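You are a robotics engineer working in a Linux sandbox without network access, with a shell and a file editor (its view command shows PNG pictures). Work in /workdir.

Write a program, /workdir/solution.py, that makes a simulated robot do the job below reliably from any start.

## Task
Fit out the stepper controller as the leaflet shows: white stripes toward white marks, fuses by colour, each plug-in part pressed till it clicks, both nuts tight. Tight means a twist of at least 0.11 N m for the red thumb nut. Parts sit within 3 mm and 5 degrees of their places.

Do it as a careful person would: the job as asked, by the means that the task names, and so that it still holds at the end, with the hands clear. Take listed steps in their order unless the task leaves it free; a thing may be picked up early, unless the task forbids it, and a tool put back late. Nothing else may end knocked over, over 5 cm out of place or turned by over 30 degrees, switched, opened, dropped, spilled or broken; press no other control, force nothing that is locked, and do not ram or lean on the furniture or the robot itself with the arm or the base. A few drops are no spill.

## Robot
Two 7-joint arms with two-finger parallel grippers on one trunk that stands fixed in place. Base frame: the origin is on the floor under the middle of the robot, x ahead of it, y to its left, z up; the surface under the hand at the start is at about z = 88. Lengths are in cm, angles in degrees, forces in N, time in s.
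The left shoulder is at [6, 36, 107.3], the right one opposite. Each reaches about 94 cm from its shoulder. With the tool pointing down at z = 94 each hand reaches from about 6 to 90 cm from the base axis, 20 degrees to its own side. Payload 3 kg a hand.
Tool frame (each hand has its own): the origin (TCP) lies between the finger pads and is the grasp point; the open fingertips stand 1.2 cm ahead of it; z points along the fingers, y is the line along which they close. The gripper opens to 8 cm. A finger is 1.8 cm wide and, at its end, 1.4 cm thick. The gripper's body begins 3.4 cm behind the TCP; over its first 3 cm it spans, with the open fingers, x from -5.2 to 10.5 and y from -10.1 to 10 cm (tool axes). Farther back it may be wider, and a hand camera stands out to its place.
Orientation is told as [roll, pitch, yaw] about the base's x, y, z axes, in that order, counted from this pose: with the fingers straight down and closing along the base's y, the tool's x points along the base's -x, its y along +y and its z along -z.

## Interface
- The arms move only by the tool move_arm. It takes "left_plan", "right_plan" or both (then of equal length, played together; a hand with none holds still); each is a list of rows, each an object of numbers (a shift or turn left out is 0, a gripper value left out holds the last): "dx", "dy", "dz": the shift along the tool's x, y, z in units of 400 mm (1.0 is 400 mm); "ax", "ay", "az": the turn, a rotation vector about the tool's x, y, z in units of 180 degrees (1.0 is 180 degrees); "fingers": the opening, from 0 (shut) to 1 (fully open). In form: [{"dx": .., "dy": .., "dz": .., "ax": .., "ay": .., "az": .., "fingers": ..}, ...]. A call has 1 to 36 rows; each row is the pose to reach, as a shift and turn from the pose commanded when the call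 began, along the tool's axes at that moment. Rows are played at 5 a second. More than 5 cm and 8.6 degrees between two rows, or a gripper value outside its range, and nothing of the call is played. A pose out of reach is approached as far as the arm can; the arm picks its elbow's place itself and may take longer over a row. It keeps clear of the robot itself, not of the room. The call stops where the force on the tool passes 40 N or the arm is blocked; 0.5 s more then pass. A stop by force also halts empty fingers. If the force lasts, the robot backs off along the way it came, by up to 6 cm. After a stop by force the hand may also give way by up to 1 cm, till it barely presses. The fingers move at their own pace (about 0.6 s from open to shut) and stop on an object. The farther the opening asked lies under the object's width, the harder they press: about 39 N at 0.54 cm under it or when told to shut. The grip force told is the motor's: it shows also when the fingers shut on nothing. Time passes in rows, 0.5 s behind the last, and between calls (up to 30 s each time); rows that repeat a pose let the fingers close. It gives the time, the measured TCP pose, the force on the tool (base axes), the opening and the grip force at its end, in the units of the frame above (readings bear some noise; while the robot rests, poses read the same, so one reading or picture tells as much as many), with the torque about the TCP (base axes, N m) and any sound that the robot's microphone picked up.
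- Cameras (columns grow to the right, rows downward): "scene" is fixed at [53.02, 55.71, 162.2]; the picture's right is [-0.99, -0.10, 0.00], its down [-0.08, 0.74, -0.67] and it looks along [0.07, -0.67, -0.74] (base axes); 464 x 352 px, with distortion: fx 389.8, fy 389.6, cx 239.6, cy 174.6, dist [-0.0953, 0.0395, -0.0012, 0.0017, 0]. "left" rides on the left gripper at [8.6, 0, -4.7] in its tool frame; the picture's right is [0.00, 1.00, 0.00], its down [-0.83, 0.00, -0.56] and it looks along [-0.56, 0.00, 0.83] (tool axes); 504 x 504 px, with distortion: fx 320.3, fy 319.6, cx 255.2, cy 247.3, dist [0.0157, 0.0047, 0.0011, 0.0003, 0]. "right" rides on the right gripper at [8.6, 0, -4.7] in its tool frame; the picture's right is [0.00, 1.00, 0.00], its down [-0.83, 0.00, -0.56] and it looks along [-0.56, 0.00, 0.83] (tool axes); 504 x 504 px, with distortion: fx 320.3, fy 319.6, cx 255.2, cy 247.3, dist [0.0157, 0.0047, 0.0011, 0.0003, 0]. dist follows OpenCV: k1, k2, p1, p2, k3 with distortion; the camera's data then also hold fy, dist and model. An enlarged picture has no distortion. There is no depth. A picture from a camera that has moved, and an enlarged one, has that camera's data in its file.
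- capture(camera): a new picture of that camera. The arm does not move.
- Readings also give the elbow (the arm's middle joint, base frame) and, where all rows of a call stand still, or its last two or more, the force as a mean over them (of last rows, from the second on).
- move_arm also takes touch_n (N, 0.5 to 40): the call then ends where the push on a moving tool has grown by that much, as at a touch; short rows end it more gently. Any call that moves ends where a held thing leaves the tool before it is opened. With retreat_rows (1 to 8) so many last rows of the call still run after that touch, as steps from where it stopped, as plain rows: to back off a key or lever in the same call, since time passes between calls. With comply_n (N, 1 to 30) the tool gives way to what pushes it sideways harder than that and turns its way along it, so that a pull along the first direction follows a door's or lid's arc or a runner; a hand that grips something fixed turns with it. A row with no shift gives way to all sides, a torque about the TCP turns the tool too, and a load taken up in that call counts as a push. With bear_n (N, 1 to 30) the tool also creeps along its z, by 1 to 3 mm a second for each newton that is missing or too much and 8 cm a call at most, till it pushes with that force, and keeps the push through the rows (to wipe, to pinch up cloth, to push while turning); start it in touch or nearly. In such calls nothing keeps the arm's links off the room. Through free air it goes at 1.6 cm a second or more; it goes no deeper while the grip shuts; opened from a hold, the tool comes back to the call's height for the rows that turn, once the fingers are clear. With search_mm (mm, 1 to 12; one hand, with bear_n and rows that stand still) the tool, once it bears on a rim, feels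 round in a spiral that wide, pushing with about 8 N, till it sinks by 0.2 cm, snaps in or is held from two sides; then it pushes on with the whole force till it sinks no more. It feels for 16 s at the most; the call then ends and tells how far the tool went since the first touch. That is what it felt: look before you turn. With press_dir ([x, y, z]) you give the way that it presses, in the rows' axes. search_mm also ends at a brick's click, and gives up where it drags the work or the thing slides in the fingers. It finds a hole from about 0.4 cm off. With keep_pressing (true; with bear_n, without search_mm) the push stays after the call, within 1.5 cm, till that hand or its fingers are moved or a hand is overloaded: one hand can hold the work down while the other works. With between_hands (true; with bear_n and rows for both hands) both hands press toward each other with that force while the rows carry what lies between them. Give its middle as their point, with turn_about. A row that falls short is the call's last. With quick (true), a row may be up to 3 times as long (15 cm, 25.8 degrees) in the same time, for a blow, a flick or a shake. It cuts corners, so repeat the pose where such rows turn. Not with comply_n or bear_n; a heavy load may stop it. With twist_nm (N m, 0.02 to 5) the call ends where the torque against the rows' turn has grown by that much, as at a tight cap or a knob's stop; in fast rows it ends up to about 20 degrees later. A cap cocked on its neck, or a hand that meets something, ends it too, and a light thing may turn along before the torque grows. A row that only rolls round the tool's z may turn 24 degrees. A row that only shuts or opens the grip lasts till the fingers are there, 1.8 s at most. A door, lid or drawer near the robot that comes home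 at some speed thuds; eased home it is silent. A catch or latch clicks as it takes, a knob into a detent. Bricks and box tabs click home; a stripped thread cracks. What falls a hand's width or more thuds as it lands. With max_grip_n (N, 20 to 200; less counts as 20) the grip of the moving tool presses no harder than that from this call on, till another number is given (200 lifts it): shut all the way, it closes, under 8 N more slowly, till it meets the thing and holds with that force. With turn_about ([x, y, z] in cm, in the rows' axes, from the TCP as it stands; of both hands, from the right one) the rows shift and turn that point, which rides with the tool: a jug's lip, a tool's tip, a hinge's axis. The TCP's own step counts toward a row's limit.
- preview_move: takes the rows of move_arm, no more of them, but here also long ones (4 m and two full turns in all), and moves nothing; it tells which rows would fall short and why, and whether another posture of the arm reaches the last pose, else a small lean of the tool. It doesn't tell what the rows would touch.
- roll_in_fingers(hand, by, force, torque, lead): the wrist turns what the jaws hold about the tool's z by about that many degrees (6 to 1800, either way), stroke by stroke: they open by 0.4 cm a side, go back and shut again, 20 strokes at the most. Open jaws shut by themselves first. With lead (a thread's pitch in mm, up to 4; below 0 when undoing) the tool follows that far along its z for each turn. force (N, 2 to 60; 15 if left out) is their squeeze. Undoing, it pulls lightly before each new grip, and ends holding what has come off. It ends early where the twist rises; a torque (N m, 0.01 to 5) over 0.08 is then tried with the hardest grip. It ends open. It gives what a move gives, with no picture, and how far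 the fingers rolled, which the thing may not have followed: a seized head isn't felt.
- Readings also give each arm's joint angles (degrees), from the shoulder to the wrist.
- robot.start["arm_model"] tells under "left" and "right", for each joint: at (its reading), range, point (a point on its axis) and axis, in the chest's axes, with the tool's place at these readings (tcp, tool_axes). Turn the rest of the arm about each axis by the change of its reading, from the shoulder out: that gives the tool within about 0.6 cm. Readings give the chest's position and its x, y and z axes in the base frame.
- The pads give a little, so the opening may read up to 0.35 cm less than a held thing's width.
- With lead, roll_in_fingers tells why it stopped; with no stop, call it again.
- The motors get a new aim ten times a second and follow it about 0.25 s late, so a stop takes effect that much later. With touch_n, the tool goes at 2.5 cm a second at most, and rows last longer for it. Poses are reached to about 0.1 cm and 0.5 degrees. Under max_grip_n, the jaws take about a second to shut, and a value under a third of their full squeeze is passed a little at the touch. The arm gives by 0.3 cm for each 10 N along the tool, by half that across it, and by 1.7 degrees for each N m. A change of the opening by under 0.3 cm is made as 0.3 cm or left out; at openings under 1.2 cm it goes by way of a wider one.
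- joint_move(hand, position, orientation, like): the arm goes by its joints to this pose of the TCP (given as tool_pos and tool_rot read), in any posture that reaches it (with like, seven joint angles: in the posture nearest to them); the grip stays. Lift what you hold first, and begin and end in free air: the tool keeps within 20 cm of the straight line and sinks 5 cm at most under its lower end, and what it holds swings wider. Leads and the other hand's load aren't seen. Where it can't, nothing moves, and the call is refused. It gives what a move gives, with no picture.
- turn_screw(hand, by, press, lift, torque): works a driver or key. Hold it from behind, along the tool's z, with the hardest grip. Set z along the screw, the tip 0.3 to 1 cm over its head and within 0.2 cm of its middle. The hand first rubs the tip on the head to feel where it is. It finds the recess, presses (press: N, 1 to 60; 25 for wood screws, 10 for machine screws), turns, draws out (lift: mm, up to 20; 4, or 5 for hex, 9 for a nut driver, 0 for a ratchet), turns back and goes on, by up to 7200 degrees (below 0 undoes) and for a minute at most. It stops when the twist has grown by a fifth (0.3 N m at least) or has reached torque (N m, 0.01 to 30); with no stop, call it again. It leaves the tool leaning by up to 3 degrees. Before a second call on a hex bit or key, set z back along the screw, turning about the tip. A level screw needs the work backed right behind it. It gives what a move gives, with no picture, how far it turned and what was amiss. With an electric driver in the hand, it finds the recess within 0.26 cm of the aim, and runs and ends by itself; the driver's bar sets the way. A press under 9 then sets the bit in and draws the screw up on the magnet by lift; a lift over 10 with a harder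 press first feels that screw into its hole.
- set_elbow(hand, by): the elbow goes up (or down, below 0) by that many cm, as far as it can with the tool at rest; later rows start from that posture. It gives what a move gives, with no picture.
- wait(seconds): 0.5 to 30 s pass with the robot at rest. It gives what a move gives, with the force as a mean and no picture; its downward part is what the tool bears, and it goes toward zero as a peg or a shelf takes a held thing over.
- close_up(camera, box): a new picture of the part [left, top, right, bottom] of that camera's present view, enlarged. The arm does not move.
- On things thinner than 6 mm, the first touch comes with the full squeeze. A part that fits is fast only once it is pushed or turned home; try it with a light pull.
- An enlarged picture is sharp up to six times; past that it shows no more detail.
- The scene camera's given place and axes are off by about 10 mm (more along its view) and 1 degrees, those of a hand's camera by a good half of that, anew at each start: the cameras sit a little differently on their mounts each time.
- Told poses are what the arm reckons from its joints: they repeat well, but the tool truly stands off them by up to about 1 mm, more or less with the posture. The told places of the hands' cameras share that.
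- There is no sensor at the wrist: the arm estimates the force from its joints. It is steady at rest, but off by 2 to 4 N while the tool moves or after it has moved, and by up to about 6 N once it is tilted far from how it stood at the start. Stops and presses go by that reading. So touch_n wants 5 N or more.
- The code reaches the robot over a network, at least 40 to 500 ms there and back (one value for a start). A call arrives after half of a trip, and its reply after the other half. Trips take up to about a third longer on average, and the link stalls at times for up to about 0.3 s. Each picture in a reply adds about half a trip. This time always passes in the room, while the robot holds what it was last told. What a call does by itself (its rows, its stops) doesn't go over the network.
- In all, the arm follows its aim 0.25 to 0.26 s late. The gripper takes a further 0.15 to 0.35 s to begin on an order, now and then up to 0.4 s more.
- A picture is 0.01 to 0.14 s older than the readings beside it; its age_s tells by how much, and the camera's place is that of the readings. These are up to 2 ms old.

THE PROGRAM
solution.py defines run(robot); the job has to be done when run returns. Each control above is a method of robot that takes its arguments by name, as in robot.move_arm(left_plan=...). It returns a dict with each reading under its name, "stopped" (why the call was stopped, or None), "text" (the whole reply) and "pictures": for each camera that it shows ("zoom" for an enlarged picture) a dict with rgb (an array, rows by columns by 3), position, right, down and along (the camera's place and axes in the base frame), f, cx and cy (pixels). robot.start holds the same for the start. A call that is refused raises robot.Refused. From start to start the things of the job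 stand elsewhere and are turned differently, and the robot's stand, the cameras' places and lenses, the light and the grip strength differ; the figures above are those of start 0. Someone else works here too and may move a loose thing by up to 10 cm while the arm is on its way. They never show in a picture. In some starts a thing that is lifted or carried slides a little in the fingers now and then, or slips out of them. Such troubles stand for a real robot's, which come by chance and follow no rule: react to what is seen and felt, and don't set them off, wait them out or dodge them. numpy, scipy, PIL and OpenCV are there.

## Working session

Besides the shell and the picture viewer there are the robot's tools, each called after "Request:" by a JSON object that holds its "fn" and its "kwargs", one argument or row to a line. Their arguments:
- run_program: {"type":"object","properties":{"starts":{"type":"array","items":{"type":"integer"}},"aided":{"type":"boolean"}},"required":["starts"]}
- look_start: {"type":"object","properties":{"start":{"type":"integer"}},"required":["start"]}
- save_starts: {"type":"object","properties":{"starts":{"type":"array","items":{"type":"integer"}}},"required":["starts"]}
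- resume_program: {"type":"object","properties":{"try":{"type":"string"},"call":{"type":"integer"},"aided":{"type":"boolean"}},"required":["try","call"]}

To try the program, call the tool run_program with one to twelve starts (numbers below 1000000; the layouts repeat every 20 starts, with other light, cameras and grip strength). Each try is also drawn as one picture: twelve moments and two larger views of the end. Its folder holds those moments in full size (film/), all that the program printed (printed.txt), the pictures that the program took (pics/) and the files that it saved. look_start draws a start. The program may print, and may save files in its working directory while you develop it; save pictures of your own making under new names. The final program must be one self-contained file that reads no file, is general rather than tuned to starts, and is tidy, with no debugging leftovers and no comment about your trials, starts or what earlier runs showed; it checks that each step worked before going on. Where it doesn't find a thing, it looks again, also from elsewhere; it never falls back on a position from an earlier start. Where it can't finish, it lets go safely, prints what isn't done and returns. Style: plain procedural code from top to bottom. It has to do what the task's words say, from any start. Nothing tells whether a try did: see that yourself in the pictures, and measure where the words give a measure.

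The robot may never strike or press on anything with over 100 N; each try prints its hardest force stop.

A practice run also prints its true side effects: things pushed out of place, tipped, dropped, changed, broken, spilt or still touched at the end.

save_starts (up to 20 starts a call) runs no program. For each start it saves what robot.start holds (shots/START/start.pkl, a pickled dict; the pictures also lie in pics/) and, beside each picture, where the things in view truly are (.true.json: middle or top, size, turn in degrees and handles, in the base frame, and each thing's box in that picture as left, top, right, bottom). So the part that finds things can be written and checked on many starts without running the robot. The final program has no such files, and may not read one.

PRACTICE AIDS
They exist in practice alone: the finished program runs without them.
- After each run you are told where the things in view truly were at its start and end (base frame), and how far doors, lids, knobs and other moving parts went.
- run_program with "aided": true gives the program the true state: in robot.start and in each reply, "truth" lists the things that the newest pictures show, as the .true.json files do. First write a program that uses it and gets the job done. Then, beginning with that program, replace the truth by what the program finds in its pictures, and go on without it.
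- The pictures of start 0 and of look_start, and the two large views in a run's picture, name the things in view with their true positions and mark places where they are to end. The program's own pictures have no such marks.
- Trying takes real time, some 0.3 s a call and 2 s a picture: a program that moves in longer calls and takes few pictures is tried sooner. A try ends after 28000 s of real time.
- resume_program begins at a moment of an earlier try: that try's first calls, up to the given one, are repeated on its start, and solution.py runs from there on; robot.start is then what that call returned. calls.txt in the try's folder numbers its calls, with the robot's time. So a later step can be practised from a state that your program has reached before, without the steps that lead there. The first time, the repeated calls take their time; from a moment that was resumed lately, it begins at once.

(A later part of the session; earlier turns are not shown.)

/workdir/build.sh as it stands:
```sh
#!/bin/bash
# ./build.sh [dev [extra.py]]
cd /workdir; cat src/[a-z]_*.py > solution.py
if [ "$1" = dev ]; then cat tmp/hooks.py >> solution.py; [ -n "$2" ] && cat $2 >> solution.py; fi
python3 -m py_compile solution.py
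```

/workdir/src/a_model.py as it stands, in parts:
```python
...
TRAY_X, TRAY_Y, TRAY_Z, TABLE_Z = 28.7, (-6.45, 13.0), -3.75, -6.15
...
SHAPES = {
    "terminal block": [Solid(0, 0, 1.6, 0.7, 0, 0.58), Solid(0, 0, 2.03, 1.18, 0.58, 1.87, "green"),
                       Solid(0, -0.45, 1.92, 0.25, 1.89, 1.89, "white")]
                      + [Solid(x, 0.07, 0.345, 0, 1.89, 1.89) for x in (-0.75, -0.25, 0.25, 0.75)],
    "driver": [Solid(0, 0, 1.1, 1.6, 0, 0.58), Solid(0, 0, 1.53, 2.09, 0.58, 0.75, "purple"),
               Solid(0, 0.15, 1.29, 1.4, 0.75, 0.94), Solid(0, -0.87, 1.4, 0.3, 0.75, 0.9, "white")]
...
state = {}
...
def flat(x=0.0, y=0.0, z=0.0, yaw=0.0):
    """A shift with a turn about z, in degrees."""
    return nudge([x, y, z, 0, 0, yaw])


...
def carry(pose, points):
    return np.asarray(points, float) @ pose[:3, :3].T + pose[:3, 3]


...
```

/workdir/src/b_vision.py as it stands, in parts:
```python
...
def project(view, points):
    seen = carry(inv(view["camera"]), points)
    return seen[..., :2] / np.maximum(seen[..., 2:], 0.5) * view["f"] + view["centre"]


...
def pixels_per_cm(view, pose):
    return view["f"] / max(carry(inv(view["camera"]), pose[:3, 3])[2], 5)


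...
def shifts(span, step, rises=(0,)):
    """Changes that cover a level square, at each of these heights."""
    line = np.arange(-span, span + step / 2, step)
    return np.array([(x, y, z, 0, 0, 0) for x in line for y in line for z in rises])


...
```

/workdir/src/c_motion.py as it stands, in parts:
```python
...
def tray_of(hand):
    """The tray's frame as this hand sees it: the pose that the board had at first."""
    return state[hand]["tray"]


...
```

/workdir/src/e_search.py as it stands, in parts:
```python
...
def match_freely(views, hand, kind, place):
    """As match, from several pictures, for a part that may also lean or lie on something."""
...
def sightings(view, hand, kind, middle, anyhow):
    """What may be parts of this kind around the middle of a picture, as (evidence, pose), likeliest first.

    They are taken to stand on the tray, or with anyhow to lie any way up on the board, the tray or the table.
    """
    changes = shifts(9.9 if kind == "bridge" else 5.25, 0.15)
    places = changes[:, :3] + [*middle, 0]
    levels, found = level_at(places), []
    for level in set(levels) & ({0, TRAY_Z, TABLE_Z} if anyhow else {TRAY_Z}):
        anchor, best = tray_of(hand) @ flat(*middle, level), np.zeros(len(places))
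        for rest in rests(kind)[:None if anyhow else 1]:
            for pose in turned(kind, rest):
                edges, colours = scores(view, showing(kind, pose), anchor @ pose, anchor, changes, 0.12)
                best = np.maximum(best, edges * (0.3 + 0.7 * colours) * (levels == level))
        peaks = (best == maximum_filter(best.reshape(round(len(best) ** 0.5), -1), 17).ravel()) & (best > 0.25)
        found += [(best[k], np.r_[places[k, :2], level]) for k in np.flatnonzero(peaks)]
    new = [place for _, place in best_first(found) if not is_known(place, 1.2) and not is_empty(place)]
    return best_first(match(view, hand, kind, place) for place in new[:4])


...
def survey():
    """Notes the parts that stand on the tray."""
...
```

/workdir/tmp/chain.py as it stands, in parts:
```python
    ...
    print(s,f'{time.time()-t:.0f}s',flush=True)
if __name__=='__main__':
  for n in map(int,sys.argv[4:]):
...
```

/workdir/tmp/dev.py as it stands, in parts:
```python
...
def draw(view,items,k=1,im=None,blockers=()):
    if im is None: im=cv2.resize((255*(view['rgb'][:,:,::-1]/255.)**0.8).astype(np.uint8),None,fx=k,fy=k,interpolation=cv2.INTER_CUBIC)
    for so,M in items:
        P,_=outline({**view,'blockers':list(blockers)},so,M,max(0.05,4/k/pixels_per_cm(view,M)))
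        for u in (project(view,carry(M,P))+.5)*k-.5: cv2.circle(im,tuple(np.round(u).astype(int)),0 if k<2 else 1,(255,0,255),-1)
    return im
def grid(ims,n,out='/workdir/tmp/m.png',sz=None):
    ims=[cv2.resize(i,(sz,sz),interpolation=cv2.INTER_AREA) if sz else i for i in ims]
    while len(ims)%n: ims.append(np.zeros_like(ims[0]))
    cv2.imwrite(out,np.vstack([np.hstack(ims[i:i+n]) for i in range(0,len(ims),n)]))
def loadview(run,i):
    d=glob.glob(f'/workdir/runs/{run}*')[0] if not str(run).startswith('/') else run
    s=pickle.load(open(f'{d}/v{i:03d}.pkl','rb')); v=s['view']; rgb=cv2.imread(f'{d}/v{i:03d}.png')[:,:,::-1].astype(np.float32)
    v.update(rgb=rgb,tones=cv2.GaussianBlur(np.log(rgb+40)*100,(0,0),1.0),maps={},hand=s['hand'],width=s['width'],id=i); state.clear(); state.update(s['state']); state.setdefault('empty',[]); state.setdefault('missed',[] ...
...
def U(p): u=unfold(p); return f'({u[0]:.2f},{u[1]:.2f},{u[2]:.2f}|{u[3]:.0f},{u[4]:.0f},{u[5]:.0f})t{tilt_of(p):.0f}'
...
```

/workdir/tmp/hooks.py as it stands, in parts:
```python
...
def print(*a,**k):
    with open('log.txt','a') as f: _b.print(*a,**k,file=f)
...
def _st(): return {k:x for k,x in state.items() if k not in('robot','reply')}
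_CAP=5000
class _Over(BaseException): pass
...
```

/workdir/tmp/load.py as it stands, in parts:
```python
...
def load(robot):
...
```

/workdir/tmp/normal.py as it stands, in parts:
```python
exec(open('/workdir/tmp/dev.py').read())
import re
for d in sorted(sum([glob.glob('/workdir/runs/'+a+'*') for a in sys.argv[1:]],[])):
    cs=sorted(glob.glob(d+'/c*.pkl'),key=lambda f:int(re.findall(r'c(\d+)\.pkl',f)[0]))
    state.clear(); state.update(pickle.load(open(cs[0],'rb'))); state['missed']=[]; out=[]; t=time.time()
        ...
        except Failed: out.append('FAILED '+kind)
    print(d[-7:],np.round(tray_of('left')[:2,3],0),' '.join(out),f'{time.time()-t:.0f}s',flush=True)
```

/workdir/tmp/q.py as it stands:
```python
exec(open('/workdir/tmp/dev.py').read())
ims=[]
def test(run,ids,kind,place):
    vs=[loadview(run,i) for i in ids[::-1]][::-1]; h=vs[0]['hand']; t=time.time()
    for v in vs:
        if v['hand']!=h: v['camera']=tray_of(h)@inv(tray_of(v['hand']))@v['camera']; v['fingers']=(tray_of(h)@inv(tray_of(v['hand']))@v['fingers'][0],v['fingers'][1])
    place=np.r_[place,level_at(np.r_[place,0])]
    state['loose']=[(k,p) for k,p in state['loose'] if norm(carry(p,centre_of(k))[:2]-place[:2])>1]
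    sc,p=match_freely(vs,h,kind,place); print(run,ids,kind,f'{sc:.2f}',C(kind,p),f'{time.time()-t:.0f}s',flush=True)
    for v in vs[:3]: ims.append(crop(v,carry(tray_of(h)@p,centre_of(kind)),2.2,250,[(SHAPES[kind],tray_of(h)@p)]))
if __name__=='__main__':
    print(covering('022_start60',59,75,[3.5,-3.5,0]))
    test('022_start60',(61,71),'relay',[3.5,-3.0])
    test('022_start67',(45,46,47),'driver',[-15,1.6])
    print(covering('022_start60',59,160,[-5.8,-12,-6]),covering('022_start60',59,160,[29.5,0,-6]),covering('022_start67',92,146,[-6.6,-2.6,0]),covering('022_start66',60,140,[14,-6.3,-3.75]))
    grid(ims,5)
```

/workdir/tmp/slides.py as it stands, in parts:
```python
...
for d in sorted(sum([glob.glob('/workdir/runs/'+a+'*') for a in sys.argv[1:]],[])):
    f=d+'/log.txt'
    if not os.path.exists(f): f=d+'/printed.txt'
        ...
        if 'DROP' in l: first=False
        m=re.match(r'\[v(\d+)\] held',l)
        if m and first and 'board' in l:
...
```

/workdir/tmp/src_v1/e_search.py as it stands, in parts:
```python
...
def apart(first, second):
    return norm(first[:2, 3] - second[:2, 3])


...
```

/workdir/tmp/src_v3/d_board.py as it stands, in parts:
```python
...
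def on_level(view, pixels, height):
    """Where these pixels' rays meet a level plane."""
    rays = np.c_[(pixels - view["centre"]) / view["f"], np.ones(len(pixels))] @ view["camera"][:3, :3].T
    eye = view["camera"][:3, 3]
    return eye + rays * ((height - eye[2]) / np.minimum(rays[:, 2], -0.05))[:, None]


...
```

View /workdir/tmp/m.png

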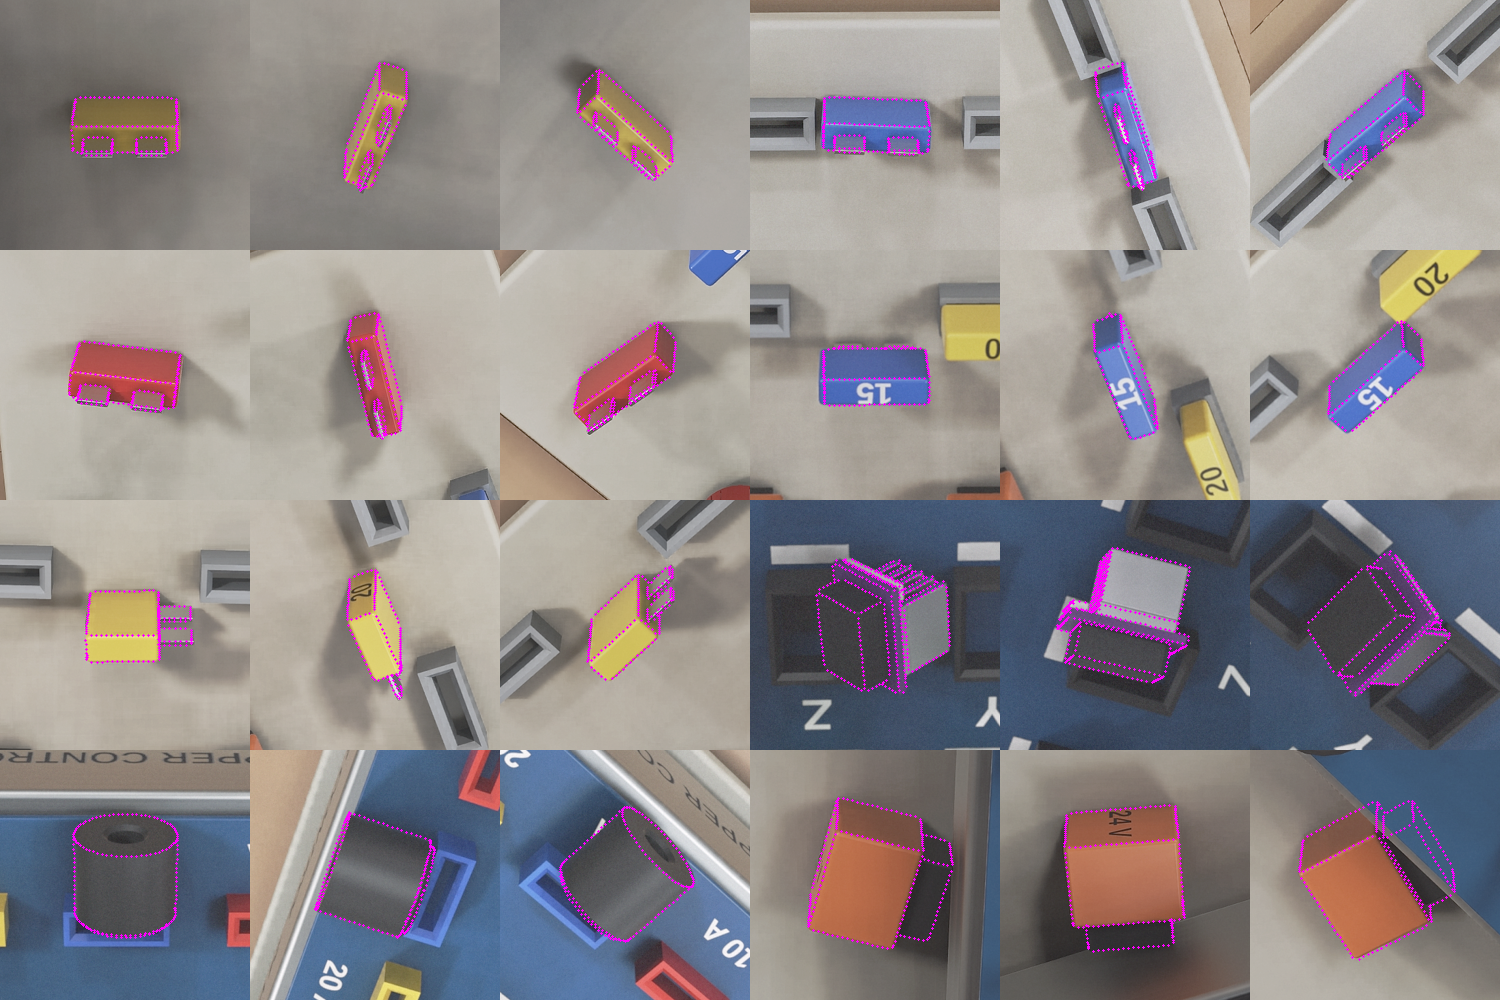

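```bash
cd /workdir && cat > tmp/q2.py <<'E'
exec(open('/workdir/tmp/q.py').read().split("if __name__")[0])
for i in (90,91):
    v=loadview('025_start72',i); h=v['hand']; t=time.time()
    mid=carry(inv(tray_of(h)),on_level(v,v['centre'][None],94.1)[0])
    r=sightings(v,h,'bridge',mid[:2],True); print(mid,[(round(s,2),U(p)) for s,p in r],time.time()-t)
    ims.append(draw(v,[(SHAPES['bridge'],tray_of(h)@p) for s,p in r[:1]],1))
v=loadview('025_start72',90); t=time.time()
s,p=match_freely([v],v['hand'],'bridge',np.array([0.,3.,0])); print(s,U(p),time.time()-t)
ims.append(draw(v,[(SHAPES['bridge'],tray_of(h)@p)],1))
grid(ims,3,sz=500)
E
rm -f tmp/m.png; python3 tmp/q2.py
```

```text
[ 3.53   2.747 -0.156] [(np.float64(0.65), '(-0.11,4.20,2.05|0,0,-0)t0'), (np.float64(0.24), '(6.68,4.19,2.05|-0,0,0)t0'), (np.float64(0.06), '(5.49,-7.36,2.05|-0,0,87)t0'), (np.float64(0.0), '(-0.56,6.32,-1.70|0,0,5)t0')] 244.3769292831421
[ 0.297  2.417 -0.156] [(np.float64(0.67), '(-0.13,4.21,2.04|0,0,-0)t0'), (np.float64(0.64), '(-6.90,4.21,2.05|0,0,-0)t0'), (np.float64(0.25), '(6.67,4.21,2.05|0,0,-0)t0'), (np.float64(0.0), '(-0.46,6.60,-1.70|0,-0,3)t0')] 210.06659030914307
0.6558904914903076 (-0.12,4.23,1.99|0,0,-0)t0 6.550864934921265
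```

View /workdir/tmp/m.png

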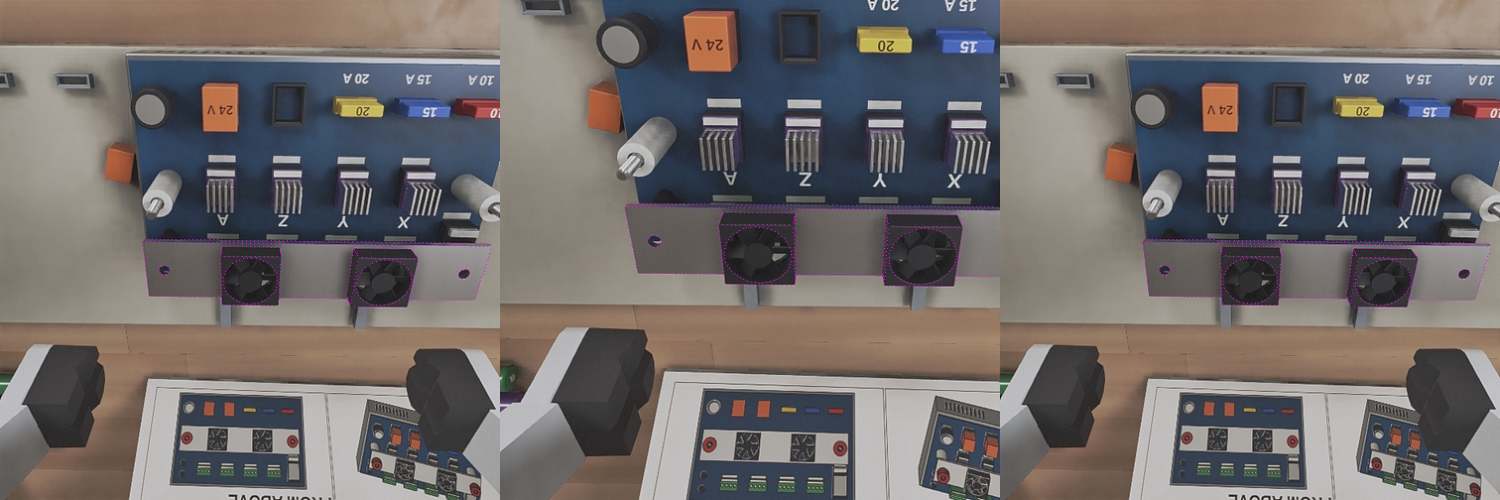

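```bash
cd /workdir && python3 - <<'E'
def sub(f,a,b):
    s=open('src/'+f).read(); assert s.count(a)==1,(f,a,s.count(a)); open('src/'+f,'w').write(s.replace(a,b))
sub('e_search.py','''    changes = shifts(9.9 if kind == "bridge" else 5.25, 0.15)
''','''    step = 0.3 if kind == "bridge" else 0.15
    changes = shifts(35 * step, step)
''')
sub('e_search.py','anchor, changes, 0.12)','anchor, changes, 0.8 * step)')
E
cat > tmp/surv.py <<'E'
exec(open('/workdir/tmp/dev.py').read())
import re
cv2.setNumThreads(1)
def replay(run):
    d=glob.glob(f'/workdir/runs/{run}*')[0]
    cs=sorted(glob.glob(d+'/c*.pkl'),key=lambda f:int(re.findall(r'c(\d+)\.pkl',f)[0])); ref=pickle.load(open(cs[0],'rb'))
    log=open(d+'/log.txt').read(); txt=log[log.index('CAL left'):log.index('== ')]; ids=[int(x) for x in re.findall(r'\[v(\d+)\]',txt)]
    views=[loadview(d,i) for i in ids]; state['loose']=[]
    def nearest(hand,place,half):
        f=lambda v: norm(project(v,carry(tray_of(v['hand']),[*place,TRAY_Z+1]))-v['size']/2)/pixels_per_cm(v,tray_of(v['hand']))+abs(v['size'][0]/2/pixels_per_cm(v,tray_of(v['hand'])@flat(*place,TRAY_Z))-half)+99*(v['hand']!=hand)
        return min(views,key=f)
    global hover,look_at
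    hover=lambda place,h: "left" if carry(tray_of("left"), [*place[:2], 0])[1] > 0 else "right"; look_at=nearest
    t=time.time(); survey()
    err=[min([apart(p,q) for kk,q in state['loose'] if kk==k],default=9) for k,p in ref['loose']]
    print(run,len(state['loose']),len(ref['loose']),f'max err {max(err):.2f}',f'{time.time()-t:.0f}s',flush=True)
if __name__=='__main__':
    for r in sys.argv[1:]: replay(r)
E
python3 -m cProfile -o tmp/prof.out tmp/surv.py 025_start68 ; python3 -c "
import pstats; pstats.Stats('tmp/prof.out').sort_stats('cumtime').print_stats(24)" | cut -c1-130 | tail -28; grep -h "CAL\|^==" runs/025_start68/log.txt | sed 's/(.*)//' | cut -c1-60 | head -24 | tr '\n' ';'
```

```text
025_start68 20 20 max err 0.02 99s

   ncalls  tottime  percall  cumtime  percall filename:lineno(function)
    890/1    0.099    0.000  102.429  102.429 {built-in method builtins.exec}
        1    0.000    0.000  102.428  102.428 tmp/surv.py:1(<module>)
        1    0.001    0.001   99.744   99.744 tmp/surv.py:4(replay)
        1    0.002    0.002   99.434   99.434 /workdir/src/e_search.py:177(survey)
       79    0.209    0.003   99.376    1.258 /workdir/src/e_search.py:138(sightings)
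     7026    7.501    0.001   86.362    0.012 /workdir/src/b_vision.py:168(scores)
  472/210    0.017    0.000   61.684    0.294 {built-in method builtins.sorted}
  420/158    0.001    0.000   61.683    0.390 /workdir/src/b_vision.py:282(best_first)
      120    0.005    0.000   61.682    0.514 /workdir/src/e_search.py:156(<genexpr>)
       41    0.026    0.001   61.677    1.504 /workdir/src/e_search.py:100(match)
     5710    0.059    0.000   50.607    0.009 /workdir/src/b_vision.py:251(best_change)
     6245    0.068    0.000   49.510    0.008 {built-in method builtins.sum}
    11420    0.176    0.000   49.439    0.004 /workdir/src/b_vision.py:253(<genexpr>)
      221    0.002    0.000   38.133    0.173 /workdir/src/b_vision.py:272(slide)
     5131    0.085    0.000   38.015    0.007 /workdir/src/b_vision.py:275(<genexpr>)
    18216    0.183    0.000   29.484    0.002 /workdir/src/b_vision.py:36(sample)
    18216   27.497    0.002   27.497    0.002 {remap}
      200    0.006    0.000   20.699    0.103 /workdir/src/b_vision.py:278(refine)
    17576    5.794    0.000   19.648    0.001 /workdir/src/b_vision.py:179(shifted)
      200    0.218    0.001   13.290    0.066 /workdir/src/b_vision.py:257(climb)
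    19533    0.899    0.000   12.533    0.001 /workdir/src/b_vision.py:55(visible)
     6826    2.271    0.000   11.603    0.002 /workdir/src/b_vision.py:103(paintwork)
   173033    3.349    0.000   10.214    0.000 /workdir/src/b_vision.py:23(project)
     8106    0.497    0.000    8.674    0.001 /workdir/src/b_vision.py:88(outline)


[v001] [v002] [v003] [v004] [v005] [v006] [v007]   CAL right;[v008] [v009] [v010] [v011] [v012] [v013]   CAL left  t=260;== terminal block [5.1 4.4] call 45 t=989;== terminal block [1.7 4.4] call 74 t=1238;== terminal block [-1.7  4.4] call 87 t=1296;== terminal block [-5.1  4.4] call 101 t=1376;== knob [ 8.1 -3.9] call 114 t=1439;== module [-8.   3.9] call 285 t=3056;== driver [5.1 0.3] call 315 t=3504;== driver [1.7 0.3] call 329 t=3590;== driver [-1.7  0.3] call 342 t=3680;== driver [-5.1  0.3] call 355 t=3760;== red fuse [-7.4 -3.9] call 385 t=4313;== blue fuse [-4.4 -3.9] call 400 t=4411;== yellow fuse [-1.4 -3.9] call 414 t=4503;== relay [ 1.8 -3.9] call 428 t=4577;== relay [ 5.  -3.9] call 442 t=4656;== pillar [8.  0.3] call 456 t=4729;== pillar [-8.   0.3] call 469 t=4804;== bridge [0.  0.3] call 483 t=4871;== nut [-8.   0.3] call 497 t=4971;
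```

```bash
cd /workdir && sed -i 's/^_CAP=5000/_CAP=7000/' tmp/hooks.py && ./build.sh dev && ls tmp/NOROLL tmp/VERBOSE 2>&1
```

```text
ls: cannot access 'tmp/NOROLL': No such file or directory
ls: cannot access 'tmp/VERBOSE': No such file or directory
```

Request:
{"fn": "run_program", "kwargs": {
  "starts": [78,79,80,81,82,83,84,85,86,87]
}}

```text
start 78: the program ran to its end; ended at 1400 s after 363 calls; force stops 0; side effects: none; picture: runs/026_start78/film.png
truly, at the start (base frame, cm): controller base middle [61.7, 4.4, 94.6], turned -87.0 degrees; white pillar middle [65.4, 27.2, 91.9], turned -87.0 degrees; white pillar middle [67.7, -18.0, 91.9], turned -87.0 degrees; fan bridge middle [72.7, 4.9, 91.9], turned -87.0 degrees; purple motor driver middle [56.2, 17.5, 91.4], turned -87.0 degrees; green terminal block middle [60.8, 17.7, 91.4], turned -87.0 degrees; purple motor driver middle [56.0, 22.1, 91.4], turned 3.0 degrees; green terminal block middle [60.6, 22.3, 91.4], turned -87.0 degrees; purple motor driver middle [55.8, 26.7, 91.4], turned -87.0 degrees; green terminal block middle [60.4, 26.9, 91.4], turned 3.0 degrees; purple motor driver middle [55.5, 31.3, 91.4], turned -177.0 degrees; green terminal block middle [60.1, 31.5, 91.4], turned -87.0 degrees; red fuse middle [57.8, -13.8, 91.4], turned -87.0 degrees; blue fuse middle [58.1, -18.4, 91.4], turned -87.0 degrees; yellow fuse middle [57.6, -9.3, 91.4], turned -87.0 degrees; orange relay middle [62.2, -9.0, 91.5], turned -87.0 degrees
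truly, at the end (base frame, cm): controller base middle [61.5, 4.4, 94.6], turned -87.0 degrees; white pillar middle [61.4, 12.4, 95.7], turned -87.0 degrees; white pillar middle [62.2, -3.6, 95.7], turned -87.0 degrees; fan bridge middle [61.7, 4.3, 97.9], turned -87.0 degrees; purple motor driver middle [62.0, -0.7, 95.3], turned -87.0 degrees; green terminal block middle [66.1, -0.5, 95.3], turned -88.0 degrees; purple motor driver middle [61.8, 2.7, 95.3], turned -88.0 degrees; green terminal block middle [65.9, 2.9, 95.3], turned -88.0 degrees; purple motor driver middle [61.7, 6.1, 95.3], turned -88.0 degrees; green terminal block middle [65.8, 6.3, 95.3], turned -88.0 degrees; purple motor driver middle [61.5, 9.5, 95.3], turned -88.0 degrees; green terminal block middle [65.6, 9.7, 95.3], turned -88.0 degrees; red fuse middle [57.2, 11.6, 95.3], turned -87.0 degrees; orange relay middle [57.6, 2.4, 95.4], turned -87.0 degrees; orange relay middle [57.8, -0.8, 95.4], turned -87.0 degrees; processor module middle [65.0, 12.5, 95.1], turned -88.0 degrees

start 79: the program ran to its end; ended at 1320 s after 334 calls; force stops 0; side effects: none; picture: runs/026_start79/film.png
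truly, at the start (base frame, cm): controller base middle [62.5, 9.6, 94.6], turned -88.0 degrees; white pillar middle [66.4, 32.3, 91.9], turned -88.0 degrees; white pillar middle [68.2, -12.8, 91.9], turned -88.0 degrees; fan bridge middle [73.5, 10.0, 91.9], turned -88.0 degrees; purple motor driver middle [57.1, 22.8, 91.4], turned -88.0 degrees; green terminal block middle [61.7, 22.9, 91.4], turned -88.0 degrees; purple motor driver middle [57.0, 27.3, 91.4], turned 2.0 degrees; green terminal block middle [61.6, 27.5, 91.4], turned -88.0 degrees; purple motor driver middle [56.8, 31.9, 91.4], turned -88.0 degrees; green terminal block middle [61.4, 32.1, 91.4], turned 2.0 degrees; purple motor driver middle [56.6, 36.5, 91.4], turned -178.0 degrees; green terminal block middle [61.2, 36.7, 91.4], turned -88.0 degrees; red fuse middle [58.4, -8.6, 91.4], turned -88.0 degrees; blue fuse middle [58.6, -13.2, 91.4], turned -88.0 degrees; yellow fuse middle [58.2, -4.0, 91.4], turned -88.0 degrees; orange relay middle [62.8, -3.8, 91.5], turned -88.0 degrees
truly, at the end (base frame, cm): controller base middle [62.2, 9.5, 94.6], turned -88.0 degrees; white pillar middle [62.1, 17.5, 95.7], turned -88.0 degrees; white pillar middle [62.8, 1.5, 95.7], turned -88.0 degrees; fan bridge middle [62.4, 9.6, 97.9], turned -87.0 degrees; purple motor driver middle [62.6, 4.4, 95.3], turned -88.0 degrees; green terminal block middle [66.7, 4.6, 95.3], turned -88.0 degrees; purple motor driver middle [62.5, 7.8, 95.3], turned -88.0 degrees; green terminal block middle [66.6, 8.0, 95.3], turned -88.0 degrees; purple motor driver middle [62.4, 11.2, 95.3], turned -88.0 degrees; green terminal block middle [66.5, 11.4, 95.3], turned -88.0 degrees; purple motor driver middle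 [62.2, 14.6, 95.3], turned -88.0 degrees; green terminal block middle [66.3, 14.8, 95.3], turned -88.0 degrees; red fuse middle [57.9, 16.7, 95.3], turned -88.0 degrees; orange relay middle [58.3, 7.5, 95.4], turned -88.0 degrees; orange relay middle [58.4, 4.3, 95.4], turned -88.0 degrees; processor module middle [65.7, 17.6, 95.1], turned -87.0 degrees

start 80: the program ran to its end; ended at 1260 s after 336 calls; force stops 0; side effects: none; picture: runs/026_start80/film.png
truly, at the start (base frame, cm): controller base middle [62.9, -2.1, 94.6], turned -92.0 degrees; white pillar middle [68.5, 20.3, 91.9], turned -92.0 degrees; white pillar middle [67.0, -24.9, 91.9], turned -92.0 degrees; fan bridge middle [73.9, -2.5, 91.9], turned -92.0 degrees; purple motor driver middle [58.6, 11.4, 91.4], turned -92.0 degrees; green terminal block middle [63.2, 11.3, 91.4], turned -92.0 degrees; purple motor driver middle [58.7, 16.0, 91.4], turned -2.0 degrees; green terminal block middle [63.3, 15.9, 91.4], turned -92.0 degrees; purple motor driver middle [58.9, 20.6, 91.4], turned -92.0 degrees; green terminal block middle [63.5, 20.5, 91.4], turned -2.0 degrees; purple motor driver middle [59.0, 25.2, 91.4], turned 178.0 degrees; green terminal block middle [63.6, 25.0, 91.4], turned -92.0 degrees; red fuse middle [57.5, -20.0, 91.4], turned -92.0 degrees; blue fuse middle [57.3, -24.6, 91.4], turned -92.0 degrees; yellow fuse middle [57.6, -15.4, 91.4], turned -92.0 degrees; orange relay middle [62.2, -15.5, 91.5], turned -92.0 degrees
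truly, at the end (base frame, cm): controller base middle [62.7, -2.0, 94.6], turned -91.0 degrees; white pillar middle [63.1, 6.0, 95.7], turned -92.0 degrees; white pillar middle [62.7, -9.9, 95.7], turned -91.0 degrees; fan bridge middle [62.9, -1.9, 97.9], turned -92.0 degrees; purple motor driver middle [62.8, -7.1, 95.3], turned -91.0 degrees; green terminal block middle [66.9, -7.2, 95.3], turned -92.0 degrees; purple motor driver middle [62.9, -3.7, 95.3], turned -92.0 degrees; green terminal block middle [67.0, -3.8, 95.3], turned -92.0 degrees; purple motor driver middle [63.0, -0.3, 95.3], turned -92.0 degrees; green terminal block middle [67.1, -0.4, 95.3], turned -91.0 degrees; purple motor driver middle [63.1, 3.1, 95.3], turned -91.0 degrees; green terminal block middle [67.2, 3.0, 95.3], turned -92.0 degrees; red fuse middle [58.9, 5.5, 95.3], turned -92.0 degrees; blue fuse middle [58.8, 2.5, 95.3], turned -92.0 degrees; yellow fuse middle [58.8, -0.4, 95.3], turned -93.0 degrees; orange relay middle [58.7, -3.7, 95.4], turned -92.0 degrees

start 81: the program ran to its end; ended at 1659 s after 361 calls; force stops 0; side effects: none; picture: runs/026_start81/film.png
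truly, at the start (base frame, cm): controller base middle [69.1, -0.9, 94.6], turned -89.0 degrees; white pillar middle [73.6, 21.8, 91.9], turned -89.0 degrees; white pillar middle [74.4, -23.4, 91.9], turned -89.0 degrees; fan bridge middle [80.1, -0.7, 91.9], turned -89.0 degrees; purple motor driver middle [64.1, 12.4, 91.4], turned -89.0 degrees; green terminal block middle [68.7, 12.5, 91.4], turned -89.0 degrees; purple motor driver middle [64.0, 17.0, 91.4], turned 1.0 degrees; green terminal block middle [68.6, 17.1, 91.4], turned -89.0 degrees; purple motor driver middle [63.9, 21.6, 91.4], turned -89.0 degrees; green terminal block middle [68.5, 21.7, 91.4], turned 1.0 degrees; purple motor driver middle [63.8, 26.2, 91.4], turned -179.0 degrees; green terminal block middle [68.4, 26.3, 91.4], turned -89.0 degrees; red fuse middle [64.6, -18.9, 91.4], turned -89.0 degrees; blue fuse middle [64.7, -23.5, 91.4], turned -89.0 degrees; yellow fuse middle [64.5, -14.3, 91.4], turned -89.0 degrees; orange relay middle [69.1, -14.3, 91.5], turned -89.0 degrees
truly, at the end (base frame, cm): controller base middle [69.0, -0.8, 94.6], turned -89.0 degrees; white pillar middle [69.1, 7.1, 95.7], turned -89.0 degrees; white pillar middle [69.3, -8.8, 95.7], turned -89.0 degrees; fan bridge middle [69.2, -0.8, 97.9], turned -89.0 degrees; purple motor driver middle [69.3, -5.9, 95.3], turned -89.0 degrees; green terminal block middle [73.3, -5.9, 95.3], turned -90.0 degrees; purple motor driver middle [69.2, -2.5, 95.3], turned -89.0 degrees; green terminal block middle [73.3, -2.5, 95.3], turned -89.0 degrees; purple motor driver middle [69.2, 0.9, 95.3], turned -89.0 degrees; green terminal block middle [73.3, 0.9, 95.3], turned -90.0 degrees; purple motor driver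 middle [69.1, 4.3, 95.3], turned -89.0 degrees; green terminal block middle [73.2, 4.3, 95.3], turned -89.0 degrees; red fuse middle [64.9, 6.5, 95.3], turned -89.0 degrees; blue fuse middle [64.9, 3.5, 95.3], turned -89.0 degrees; yellow fuse middle [65.0, 0.5, 95.3], turned -89.0 degrees; orange relay middle [65.0, -2.7, 95.4], turned -90.0 degrees

start 82: the program ran to its end; ended at 1197 s after 332 calls; force stops 0; side effects: none; picture: runs/026_start82/film.png
truly, at the start (base frame, cm): controller base middle [62.4, 2.0, 94.6], turned -86.0 degrees; white pillar middle [65.8, 24.9, 91.9], turned -86.0 degrees; white pillar middle [68.7, -20.2, 91.9], turned -86.0 degrees; fan bridge middle [73.4, 2.7, 91.9], turned -86.0 degrees; purple motor driver middle [56.8, 15.1, 91.4], turned -86.0 degrees; green terminal block middle [61.4, 15.4, 91.4], turned -86.0 degrees; purple motor driver middle [56.5, 19.7, 91.4], turned 4.0 degrees; green terminal block middle [61.1, 20.0, 91.4], turned -86.0 degrees; purple motor driver middle [56.2, 24.3, 91.4], turned -86.0 degrees; green terminal block middle [60.8, 24.6, 91.4], turned 4.0 degrees; purple motor driver middle [55.9, 28.9, 91.4], turned -176.0 degrees; green terminal block middle [60.5, 29.2, 91.4], turned -86.0 degrees; red fuse middle [58.8, -16.2, 91.4], turned -86.0 degrees; blue fuse middle [59.1, -20.8, 91.4], turned -86.0 degrees; yellow fuse middle [58.5, -11.6, 91.4], turned -86.0 degrees; orange relay middle [63.1, -11.3, 91.5], turned -86.0 degrees
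truly, at the end (base frame, cm): controller base middle [62.3, 2.0, 94.6], turned -86.0 degrees; white pillar middle [62.0, 10.0, 95.7], turned -86.0 degrees; white pillar middle [63.1, -6.0, 95.7], turned -86.0 degrees; fan bridge middle [62.5, 2.0, 97.9], turned -86.0 degrees; purple motor driver middle [62.8, -3.1, 95.3], turned -86.0 degrees; green terminal block middle [66.9, -2.8, 95.3], turned -86.0 degrees; purple motor driver middle [62.6, 0.3, 95.3], turned -87.0 degrees; green terminal block middle [66.7, 0.6, 95.3], turned -86.0 degrees; purple motor driver middle [62.4, 3.7, 95.3], turned -86.0 degrees; green terminal block middle [66.5, 4.0, 95.3], turned -86.0 degrees; purple motor driver middle [62.2, 7.1, 95.3], turned -87.0 degrees; green terminal block middle [66.3, 7.4, 95.3], turned -87.0 degrees; red fuse middle [57.9, 9.1, 95.3], turned -87.0 degrees; blue fuse middle [58.0, 6.1, 95.3], turned -87.0 degrees; yellow fuse middle [58.2, 3.2, 95.3], turned -87.0 degrees; orange relay middle [58.4, 0.0, 95.4], turned -87.0 degrees

start 83: the program ran to its end; ended at 1209 s after 336 calls; force stops 0; side effects: none; picture: runs/026_start83/film.png
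truly, at the start (base frame, cm): controller base middle [62.7, 5.2, 94.6], turned -88.0 degrees; white pillar middle [66.7, 28.0, 91.9], turned -88.0 degrees; white pillar middle [68.4, -17.2, 91.9], turned -88.0 degrees; fan bridge middle [73.7, 5.7, 91.9], turned -88.0 degrees; purple motor driver middle [57.4, 18.5, 91.4], turned -88.0 degrees; green terminal block middle [62.0, 18.6, 91.4], turned -88.0 degrees; purple motor driver middle [57.2, 23.1, 91.4], turned 2.0 degrees; green terminal block middle [61.8, 23.2, 91.4], turned -88.0 degrees; purple motor driver middle [57.0, 27.7, 91.4], turned -88.0 degrees; green terminal block middle [61.6, 27.8, 91.4], turned 2.0 degrees; purple motor driver middle [56.9, 32.3, 91.4], turned -178.0 degrees; green terminal block middle [61.5, 32.4, 91.4], turned -88.0 degrees; red fuse middle [58.5, -12.9, 91.4], turned -88.0 degrees; blue fuse middle [58.7, -17.5, 91.4], turned -88.0 degrees; yellow fuse middle [58.4, -8.3, 91.4], turned -88.0 degrees; orange relay middle [63.0, -8.2, 91.5], turned -88.0 degrees
truly, at the end (base frame, cm): controller base middle [62.6, 5.3, 94.6], turned -87.0 degrees; white pillar middle [62.4, 13.3, 95.7], turned -87.0 degrees; white pillar middle [63.1, -2.7, 95.7], turned -88.0 degrees; fan bridge middle [62.7, 5.2, 97.9], turned -87.0 degrees; purple motor driver middle [63.0, 0.2, 95.3], turned -87.0 degrees; green terminal block middle [67.1, 0.4, 95.3], turned -87.0 degrees; purple motor driver middle [62.9, 3.6, 95.3], turned -87.0 degrees; green terminal block middle [66.9, 3.8, 95.3], turned -88.0 degrees; purple motor driver middle [62.7, 7.0, 95.3], turned -87.0 degrees; green terminal block middle [66.8, 7.2, 95.3], turned -87.0 degrees; purple motor driver middle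 [62.5, 10.4, 95.3], turned -87.0 degrees; green terminal block middle [66.6, 10.6, 95.3], turned -87.0 degrees; red fuse middle [58.2, 12.5, 95.3], turned -87.0 degrees; orange relay middle [58.7, 3.3, 95.4], turned -88.0 degrees; orange relay middle [58.8, 0.1, 95.4], turned -88.0 degrees; processor module middle [66.0, 13.5, 95.1], turned -88.0 degrees

start 84: the program ran to its end; ended at 1299 s after 348 calls; force stops 0; side effects: none; picture: runs/026_start84/film.png
truly, at the start (base frame, cm): controller base middle [68.8, 0.2, 94.6], turned -90.0 degrees; white pillar middle [73.9, 22.7, 91.9], turned -90.0 degrees; white pillar middle [73.5, -22.5, 91.9], turned -90.0 degrees; fan bridge middle [79.8, 0.1, 91.9], turned -90.0 degrees; purple motor driver middle [64.1, 13.6, 91.4], turned -90.0 degrees; green terminal block middle [68.7, 13.6, 91.4], turned -90.0 degrees; purple motor driver middle [64.2, 18.2, 91.4], turned 0.0 degrees; green terminal block middle [68.8, 18.2, 91.4], turned -90.0 degrees; purple motor driver middle [64.2, 22.8, 91.4], turned -90.0 degrees; green terminal block middle [68.8, 22.8, 91.4], turned 0.0 degrees; purple motor driver middle [64.2, 27.4, 91.4], turned 180.0 degrees; green terminal block middle [68.8, 27.4, 91.4], turned -90.0 degrees; red fuse middle [63.9, -17.8, 91.4], turned -90.0 degrees; blue fuse middle [63.8, -22.4, 91.4], turned -90.0 degrees; yellow fuse middle [63.9, -13.2, 91.4], turned -90.0 degrees; orange relay middle [68.5, -13.2, 91.5], turned -90.0 degrees
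truly, at the end (base frame, cm): controller base middle [68.7, 0.3, 94.6], turned -91.0 degrees; white pillar middle [69.1, 8.2, 95.7], turned -91.0 degrees; white pillar middle [68.8, -7.8, 95.7], turned -91.0 degrees; fan bridge middle [68.9, 0.2, 97.9], turned -91.0 degrees; purple motor driver middle [68.8, -4.8, 95.3], turned -91.0 degrees; green terminal block middle [72.9, -4.9, 95.3], turned -90.0 degrees; purple motor driver middle [68.9, -1.4, 95.3], turned -91.0 degrees; green terminal block middle [73.0, -1.5, 95.3], turned -91.0 degrees; purple motor driver middle [68.9, 2.0, 95.3], turned -91.0 degrees; green terminal block middle [73.0, 1.9, 95.3], turned -91.0 degrees; purple motor driver middle [69.0, 5.4, 95.3], turned -91.0 degrees; green terminal block middle [73.1, 5.3, 95.3], turned -91.0 degrees; yellow fuse middle [64.7, 1.7, 95.3], turned -91.0 degrees; orange relay middle [64.7, -1.5, 95.5], turned -91.0 degrees; orange relay middle [64.6, -4.7, 95.4], turned -91.0 degrees; processor module middle [72.6, 8.2, 95.1], turned -91.0 degrees

start 85: the program ran to its end; ended at 1192 s after 333 calls; force stops 0; side effects: none; picture: runs/026_start85/film.png
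truly, at the start (base frame, cm): controller base middle [66.5, 2.0, 94.6], turned -90.0 degrees; white pillar middle [71.6, 24.6, 91.9], turned -90.0 degrees; white pillar middle [71.2, -20.6, 91.9], turned -90.0 degrees; fan bridge middle [77.5, 2.0, 91.9], turned -90.0 degrees; purple motor driver middle [61.8, 15.5, 91.4], turned -90.0 degrees; green terminal block middle [66.4, 15.4, 91.4], turned -90.0 degrees; purple motor driver middle [61.9, 20.1, 91.4], turned 0.0 degrees; green terminal block middle [66.5, 20.0, 91.4], turned -90.0 degrees; purple motor driver middle [61.9, 24.7, 91.4], turned -90.0 degrees; green terminal block middle [66.5, 24.6, 91.4], turned 0.0 degrees; purple motor driver middle [62.0, 29.3, 91.4], turned 180.0 degrees; green terminal block middle [66.6, 29.2, 91.4], turned -90.0 degrees; red fuse middle [61.6, -15.9, 91.4], turned -90.0 degrees; blue fuse middle [61.6, -20.5, 91.4], turned -90.0 degrees; yellow fuse middle [61.6, -11.3, 91.4], turned -90.0 degrees; orange relay middle [66.2, -11.4, 91.5], turned -90.0 degrees
truly, at the end (base frame, cm): controller base middle [66.5, 2.0, 94.6], turned -91.0 degrees; white pillar middle [66.9, 10.0, 95.7], turned -91.0 degrees; white pillar middle [66.6, -6.0, 95.7], turned -91.0 degrees; fan bridge middle [66.7, 2.0, 97.9], turned -91.0 degrees; purple motor driver middle [66.7, -3.1, 95.3], turned -91.0 degrees; green terminal block middle [70.8, -3.1, 95.3], turned -91.0 degrees; purple motor driver middle [66.7, 0.3, 95.3], turned -91.0 degrees; green terminal block middle [70.8, 0.3, 95.3], turned -91.0 degrees; purple motor driver middle [66.8, 3.7, 95.3], turned -91.0 degrees; green terminal block middle [70.9, 3.7, 95.3], turned -91.0 degrees; purple motor driver middle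 [66.8, 7.1, 95.3], turned -91.0 degrees; green terminal block middle [70.9, 7.1, 95.3], turned -91.0 degrees; red fuse middle [62.7, 9.5, 95.3], turned -90.0 degrees; blue fuse middle [62.6, 6.5, 95.3], turned -90.0 degrees; yellow fuse middle [62.6, 3.5, 95.3], turned -90.0 degrees; orange relay middle [62.5, 0.3, 95.4], turned -90.0 degrees

start 86: the program ran to its end; ended at 1077 s after 273 calls; force stops 0; side effects: none; picture: runs/026_start86/film.png
truly, at the start (base frame, cm): controller base middle [69.2, -12.0, 94.6], turned -91.0 degrees; white pillar middle [74.3, 10.5, 91.9], turned -91.0 degrees; white pillar middle [73.8, -34.7, 91.9], turned -91.0 degrees; fan bridge middle [80.2, -12.1, 91.9], turned -91.0 degrees; purple motor driver middle [64.5, 1.5, 91.4], turned -91.0 degrees; green terminal block middle [69.1, 1.4, 91.4], turned -91.0 degrees; purple motor driver middle [64.6, 6.1, 91.4], turned -1.0 degrees; green terminal block middle [69.2, 6.0, 91.4], turned -91.0 degrees; purple motor driver middle [64.7, 10.7, 91.4], turned -91.0 degrees; green terminal block middle [69.3, 10.6, 91.4], turned -1.0 degrees; purple motor driver middle [64.7, 15.3, 91.4], turned 179.0 degrees; green terminal block middle [69.3, 15.2, 91.4], turned -91.0 degrees; red fuse middle [64.2, -29.9, 91.4], turned -91.0 degrees; blue fuse middle [64.1, -34.5, 91.4], turned -91.0 degrees; yellow fuse middle [64.2, -25.3, 91.4], turned -91.0 degrees; orange relay middle [68.8, -25.4, 91.5], turned -91.0 degrees
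truly, at the end (base frame, cm): controller base middle [69.2, -12.0, 94.6], turned -91.0 degrees; white pillar middle [74.3, 10.5, 91.9], turned -91.0 degrees; white pillar middle [73.8, -34.7, 91.9], turned -91.0 degrees; fan bridge middle [80.2, -12.1, 91.9], turned -91.0 degrees; purple motor driver middle [64.5, 1.5, 91.4], turned -91.0 degrees; green terminal block middle [73.4, -17.2, 95.3], turned -91.0 degrees; purple motor driver middle [64.6, 6.1, 91.4], turned -1.0 degrees; green terminal block middle [73.5, -13.8, 95.3], turned -91.0 degrees; purple motor driver middle [64.7, 10.7, 91.4], turned -91.0 degrees; green terminal block middle [73.5, -10.4, 95.3], turned -91.0 degrees; purple motor driver middle [64.7, 15.3, 91.4], turned 179.0 degrees; green terminal block middle [69.5, 16.1, 91.4], turned -89.0 degrees; red fuse middle [64.2, -29.9, 91.4], turned -91.0 degrees; blue fuse middle [64.1, -34.5, 91.4], turned -91.0 degrees; yellow fuse middle [64.2, -25.3, 91.4], turned -91.0 degrees; orange relay middle [68.8, -25.4, 91.5], turned -91.0 degrees

start 87: the program ran to its end; ended at 1352 s after 354 calls; force stops 0; side effects: none; picture: runs/026_start87/film.png
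truly, at the start (base frame, cm): controller base middle [63.3, -9.0, 94.6], turned -90.0 degrees; white pillar middle [68.3, 13.6, 91.9], turned -90.0 degrees; white pillar middle [68.1, -31.6, 91.9], turned -90.0 degrees; fan bridge middle [74.3, -9.0, 91.9], turned -90.0 degrees; purple motor driver middle [58.6, 4.4, 91.4], turned -90.0 degrees; green terminal block middle [63.2, 4.4, 91.4], turned -90.0 degrees; purple motor driver middle [58.6, 9.0, 91.4], turned 0.0 degrees; green terminal block middle [63.2, 9.0, 91.4], turned -90.0 degrees; purple motor driver middle [58.7, 13.6, 91.4], turned -90.0 degrees; green terminal block middle [63.3, 13.6, 91.4], turned 0.0 degrees; purple motor driver middle [58.7, 18.2, 91.4], turned 180.0 degrees; green terminal block middle [63.3, 18.2, 91.4], turned -90.0 degrees; red fuse middle [58.4, -27.0, 91.4], turned -90.0 degrees; blue fuse middle [58.4, -31.6, 91.4], turned -90.0 degrees; yellow fuse middle [58.5, -22.4, 91.4], turned -90.0 degrees; orange relay middle [63.1, -22.4, 91.5], turned -90.0 degrees
truly, at the end (base frame, cm): controller base middle [63.3, -9.0, 94.6], turned -90.0 degrees; white pillar middle [63.6, -1.0, 95.7], turned -90.0 degrees; white pillar middle [63.5, -16.9, 95.7], turned -68.0 degrees; fan bridge middle [63.5, -8.9, 97.9], turned -90.0 degrees; purple motor driver middle [63.5, -14.1, 95.3], turned -90.0 degrees; green terminal block middle [67.6, -14.1, 95.3], turned -90.0 degrees; purple motor driver middle [63.5, -10.7, 95.3], turned -90.0 degrees; green terminal block middle [67.6, -10.7, 95.3], turned -90.0 degrees; purple motor driver middle [63.5, -7.3, 95.3], turned -90.0 degrees; green terminal block middle [67.6, -7.3, 95.3], turned -90.0 degrees; purple motor driver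 middle [63.5, -3.9, 95.3], turned -90.0 degrees; green terminal block middle [67.6, -3.9, 95.3], turned -90.0 degrees; red fuse middle [59.3, -1.6, 95.3], turned -91.0 degrees; blue fuse middle [59.3, -4.5, 95.3], turned -90.0 degrees; yellow fuse middle [59.3, -7.6, 95.3], turned -90.0 degrees; orange relay middle [59.3, -10.7, 95.5], turned -90.0 degrees
```

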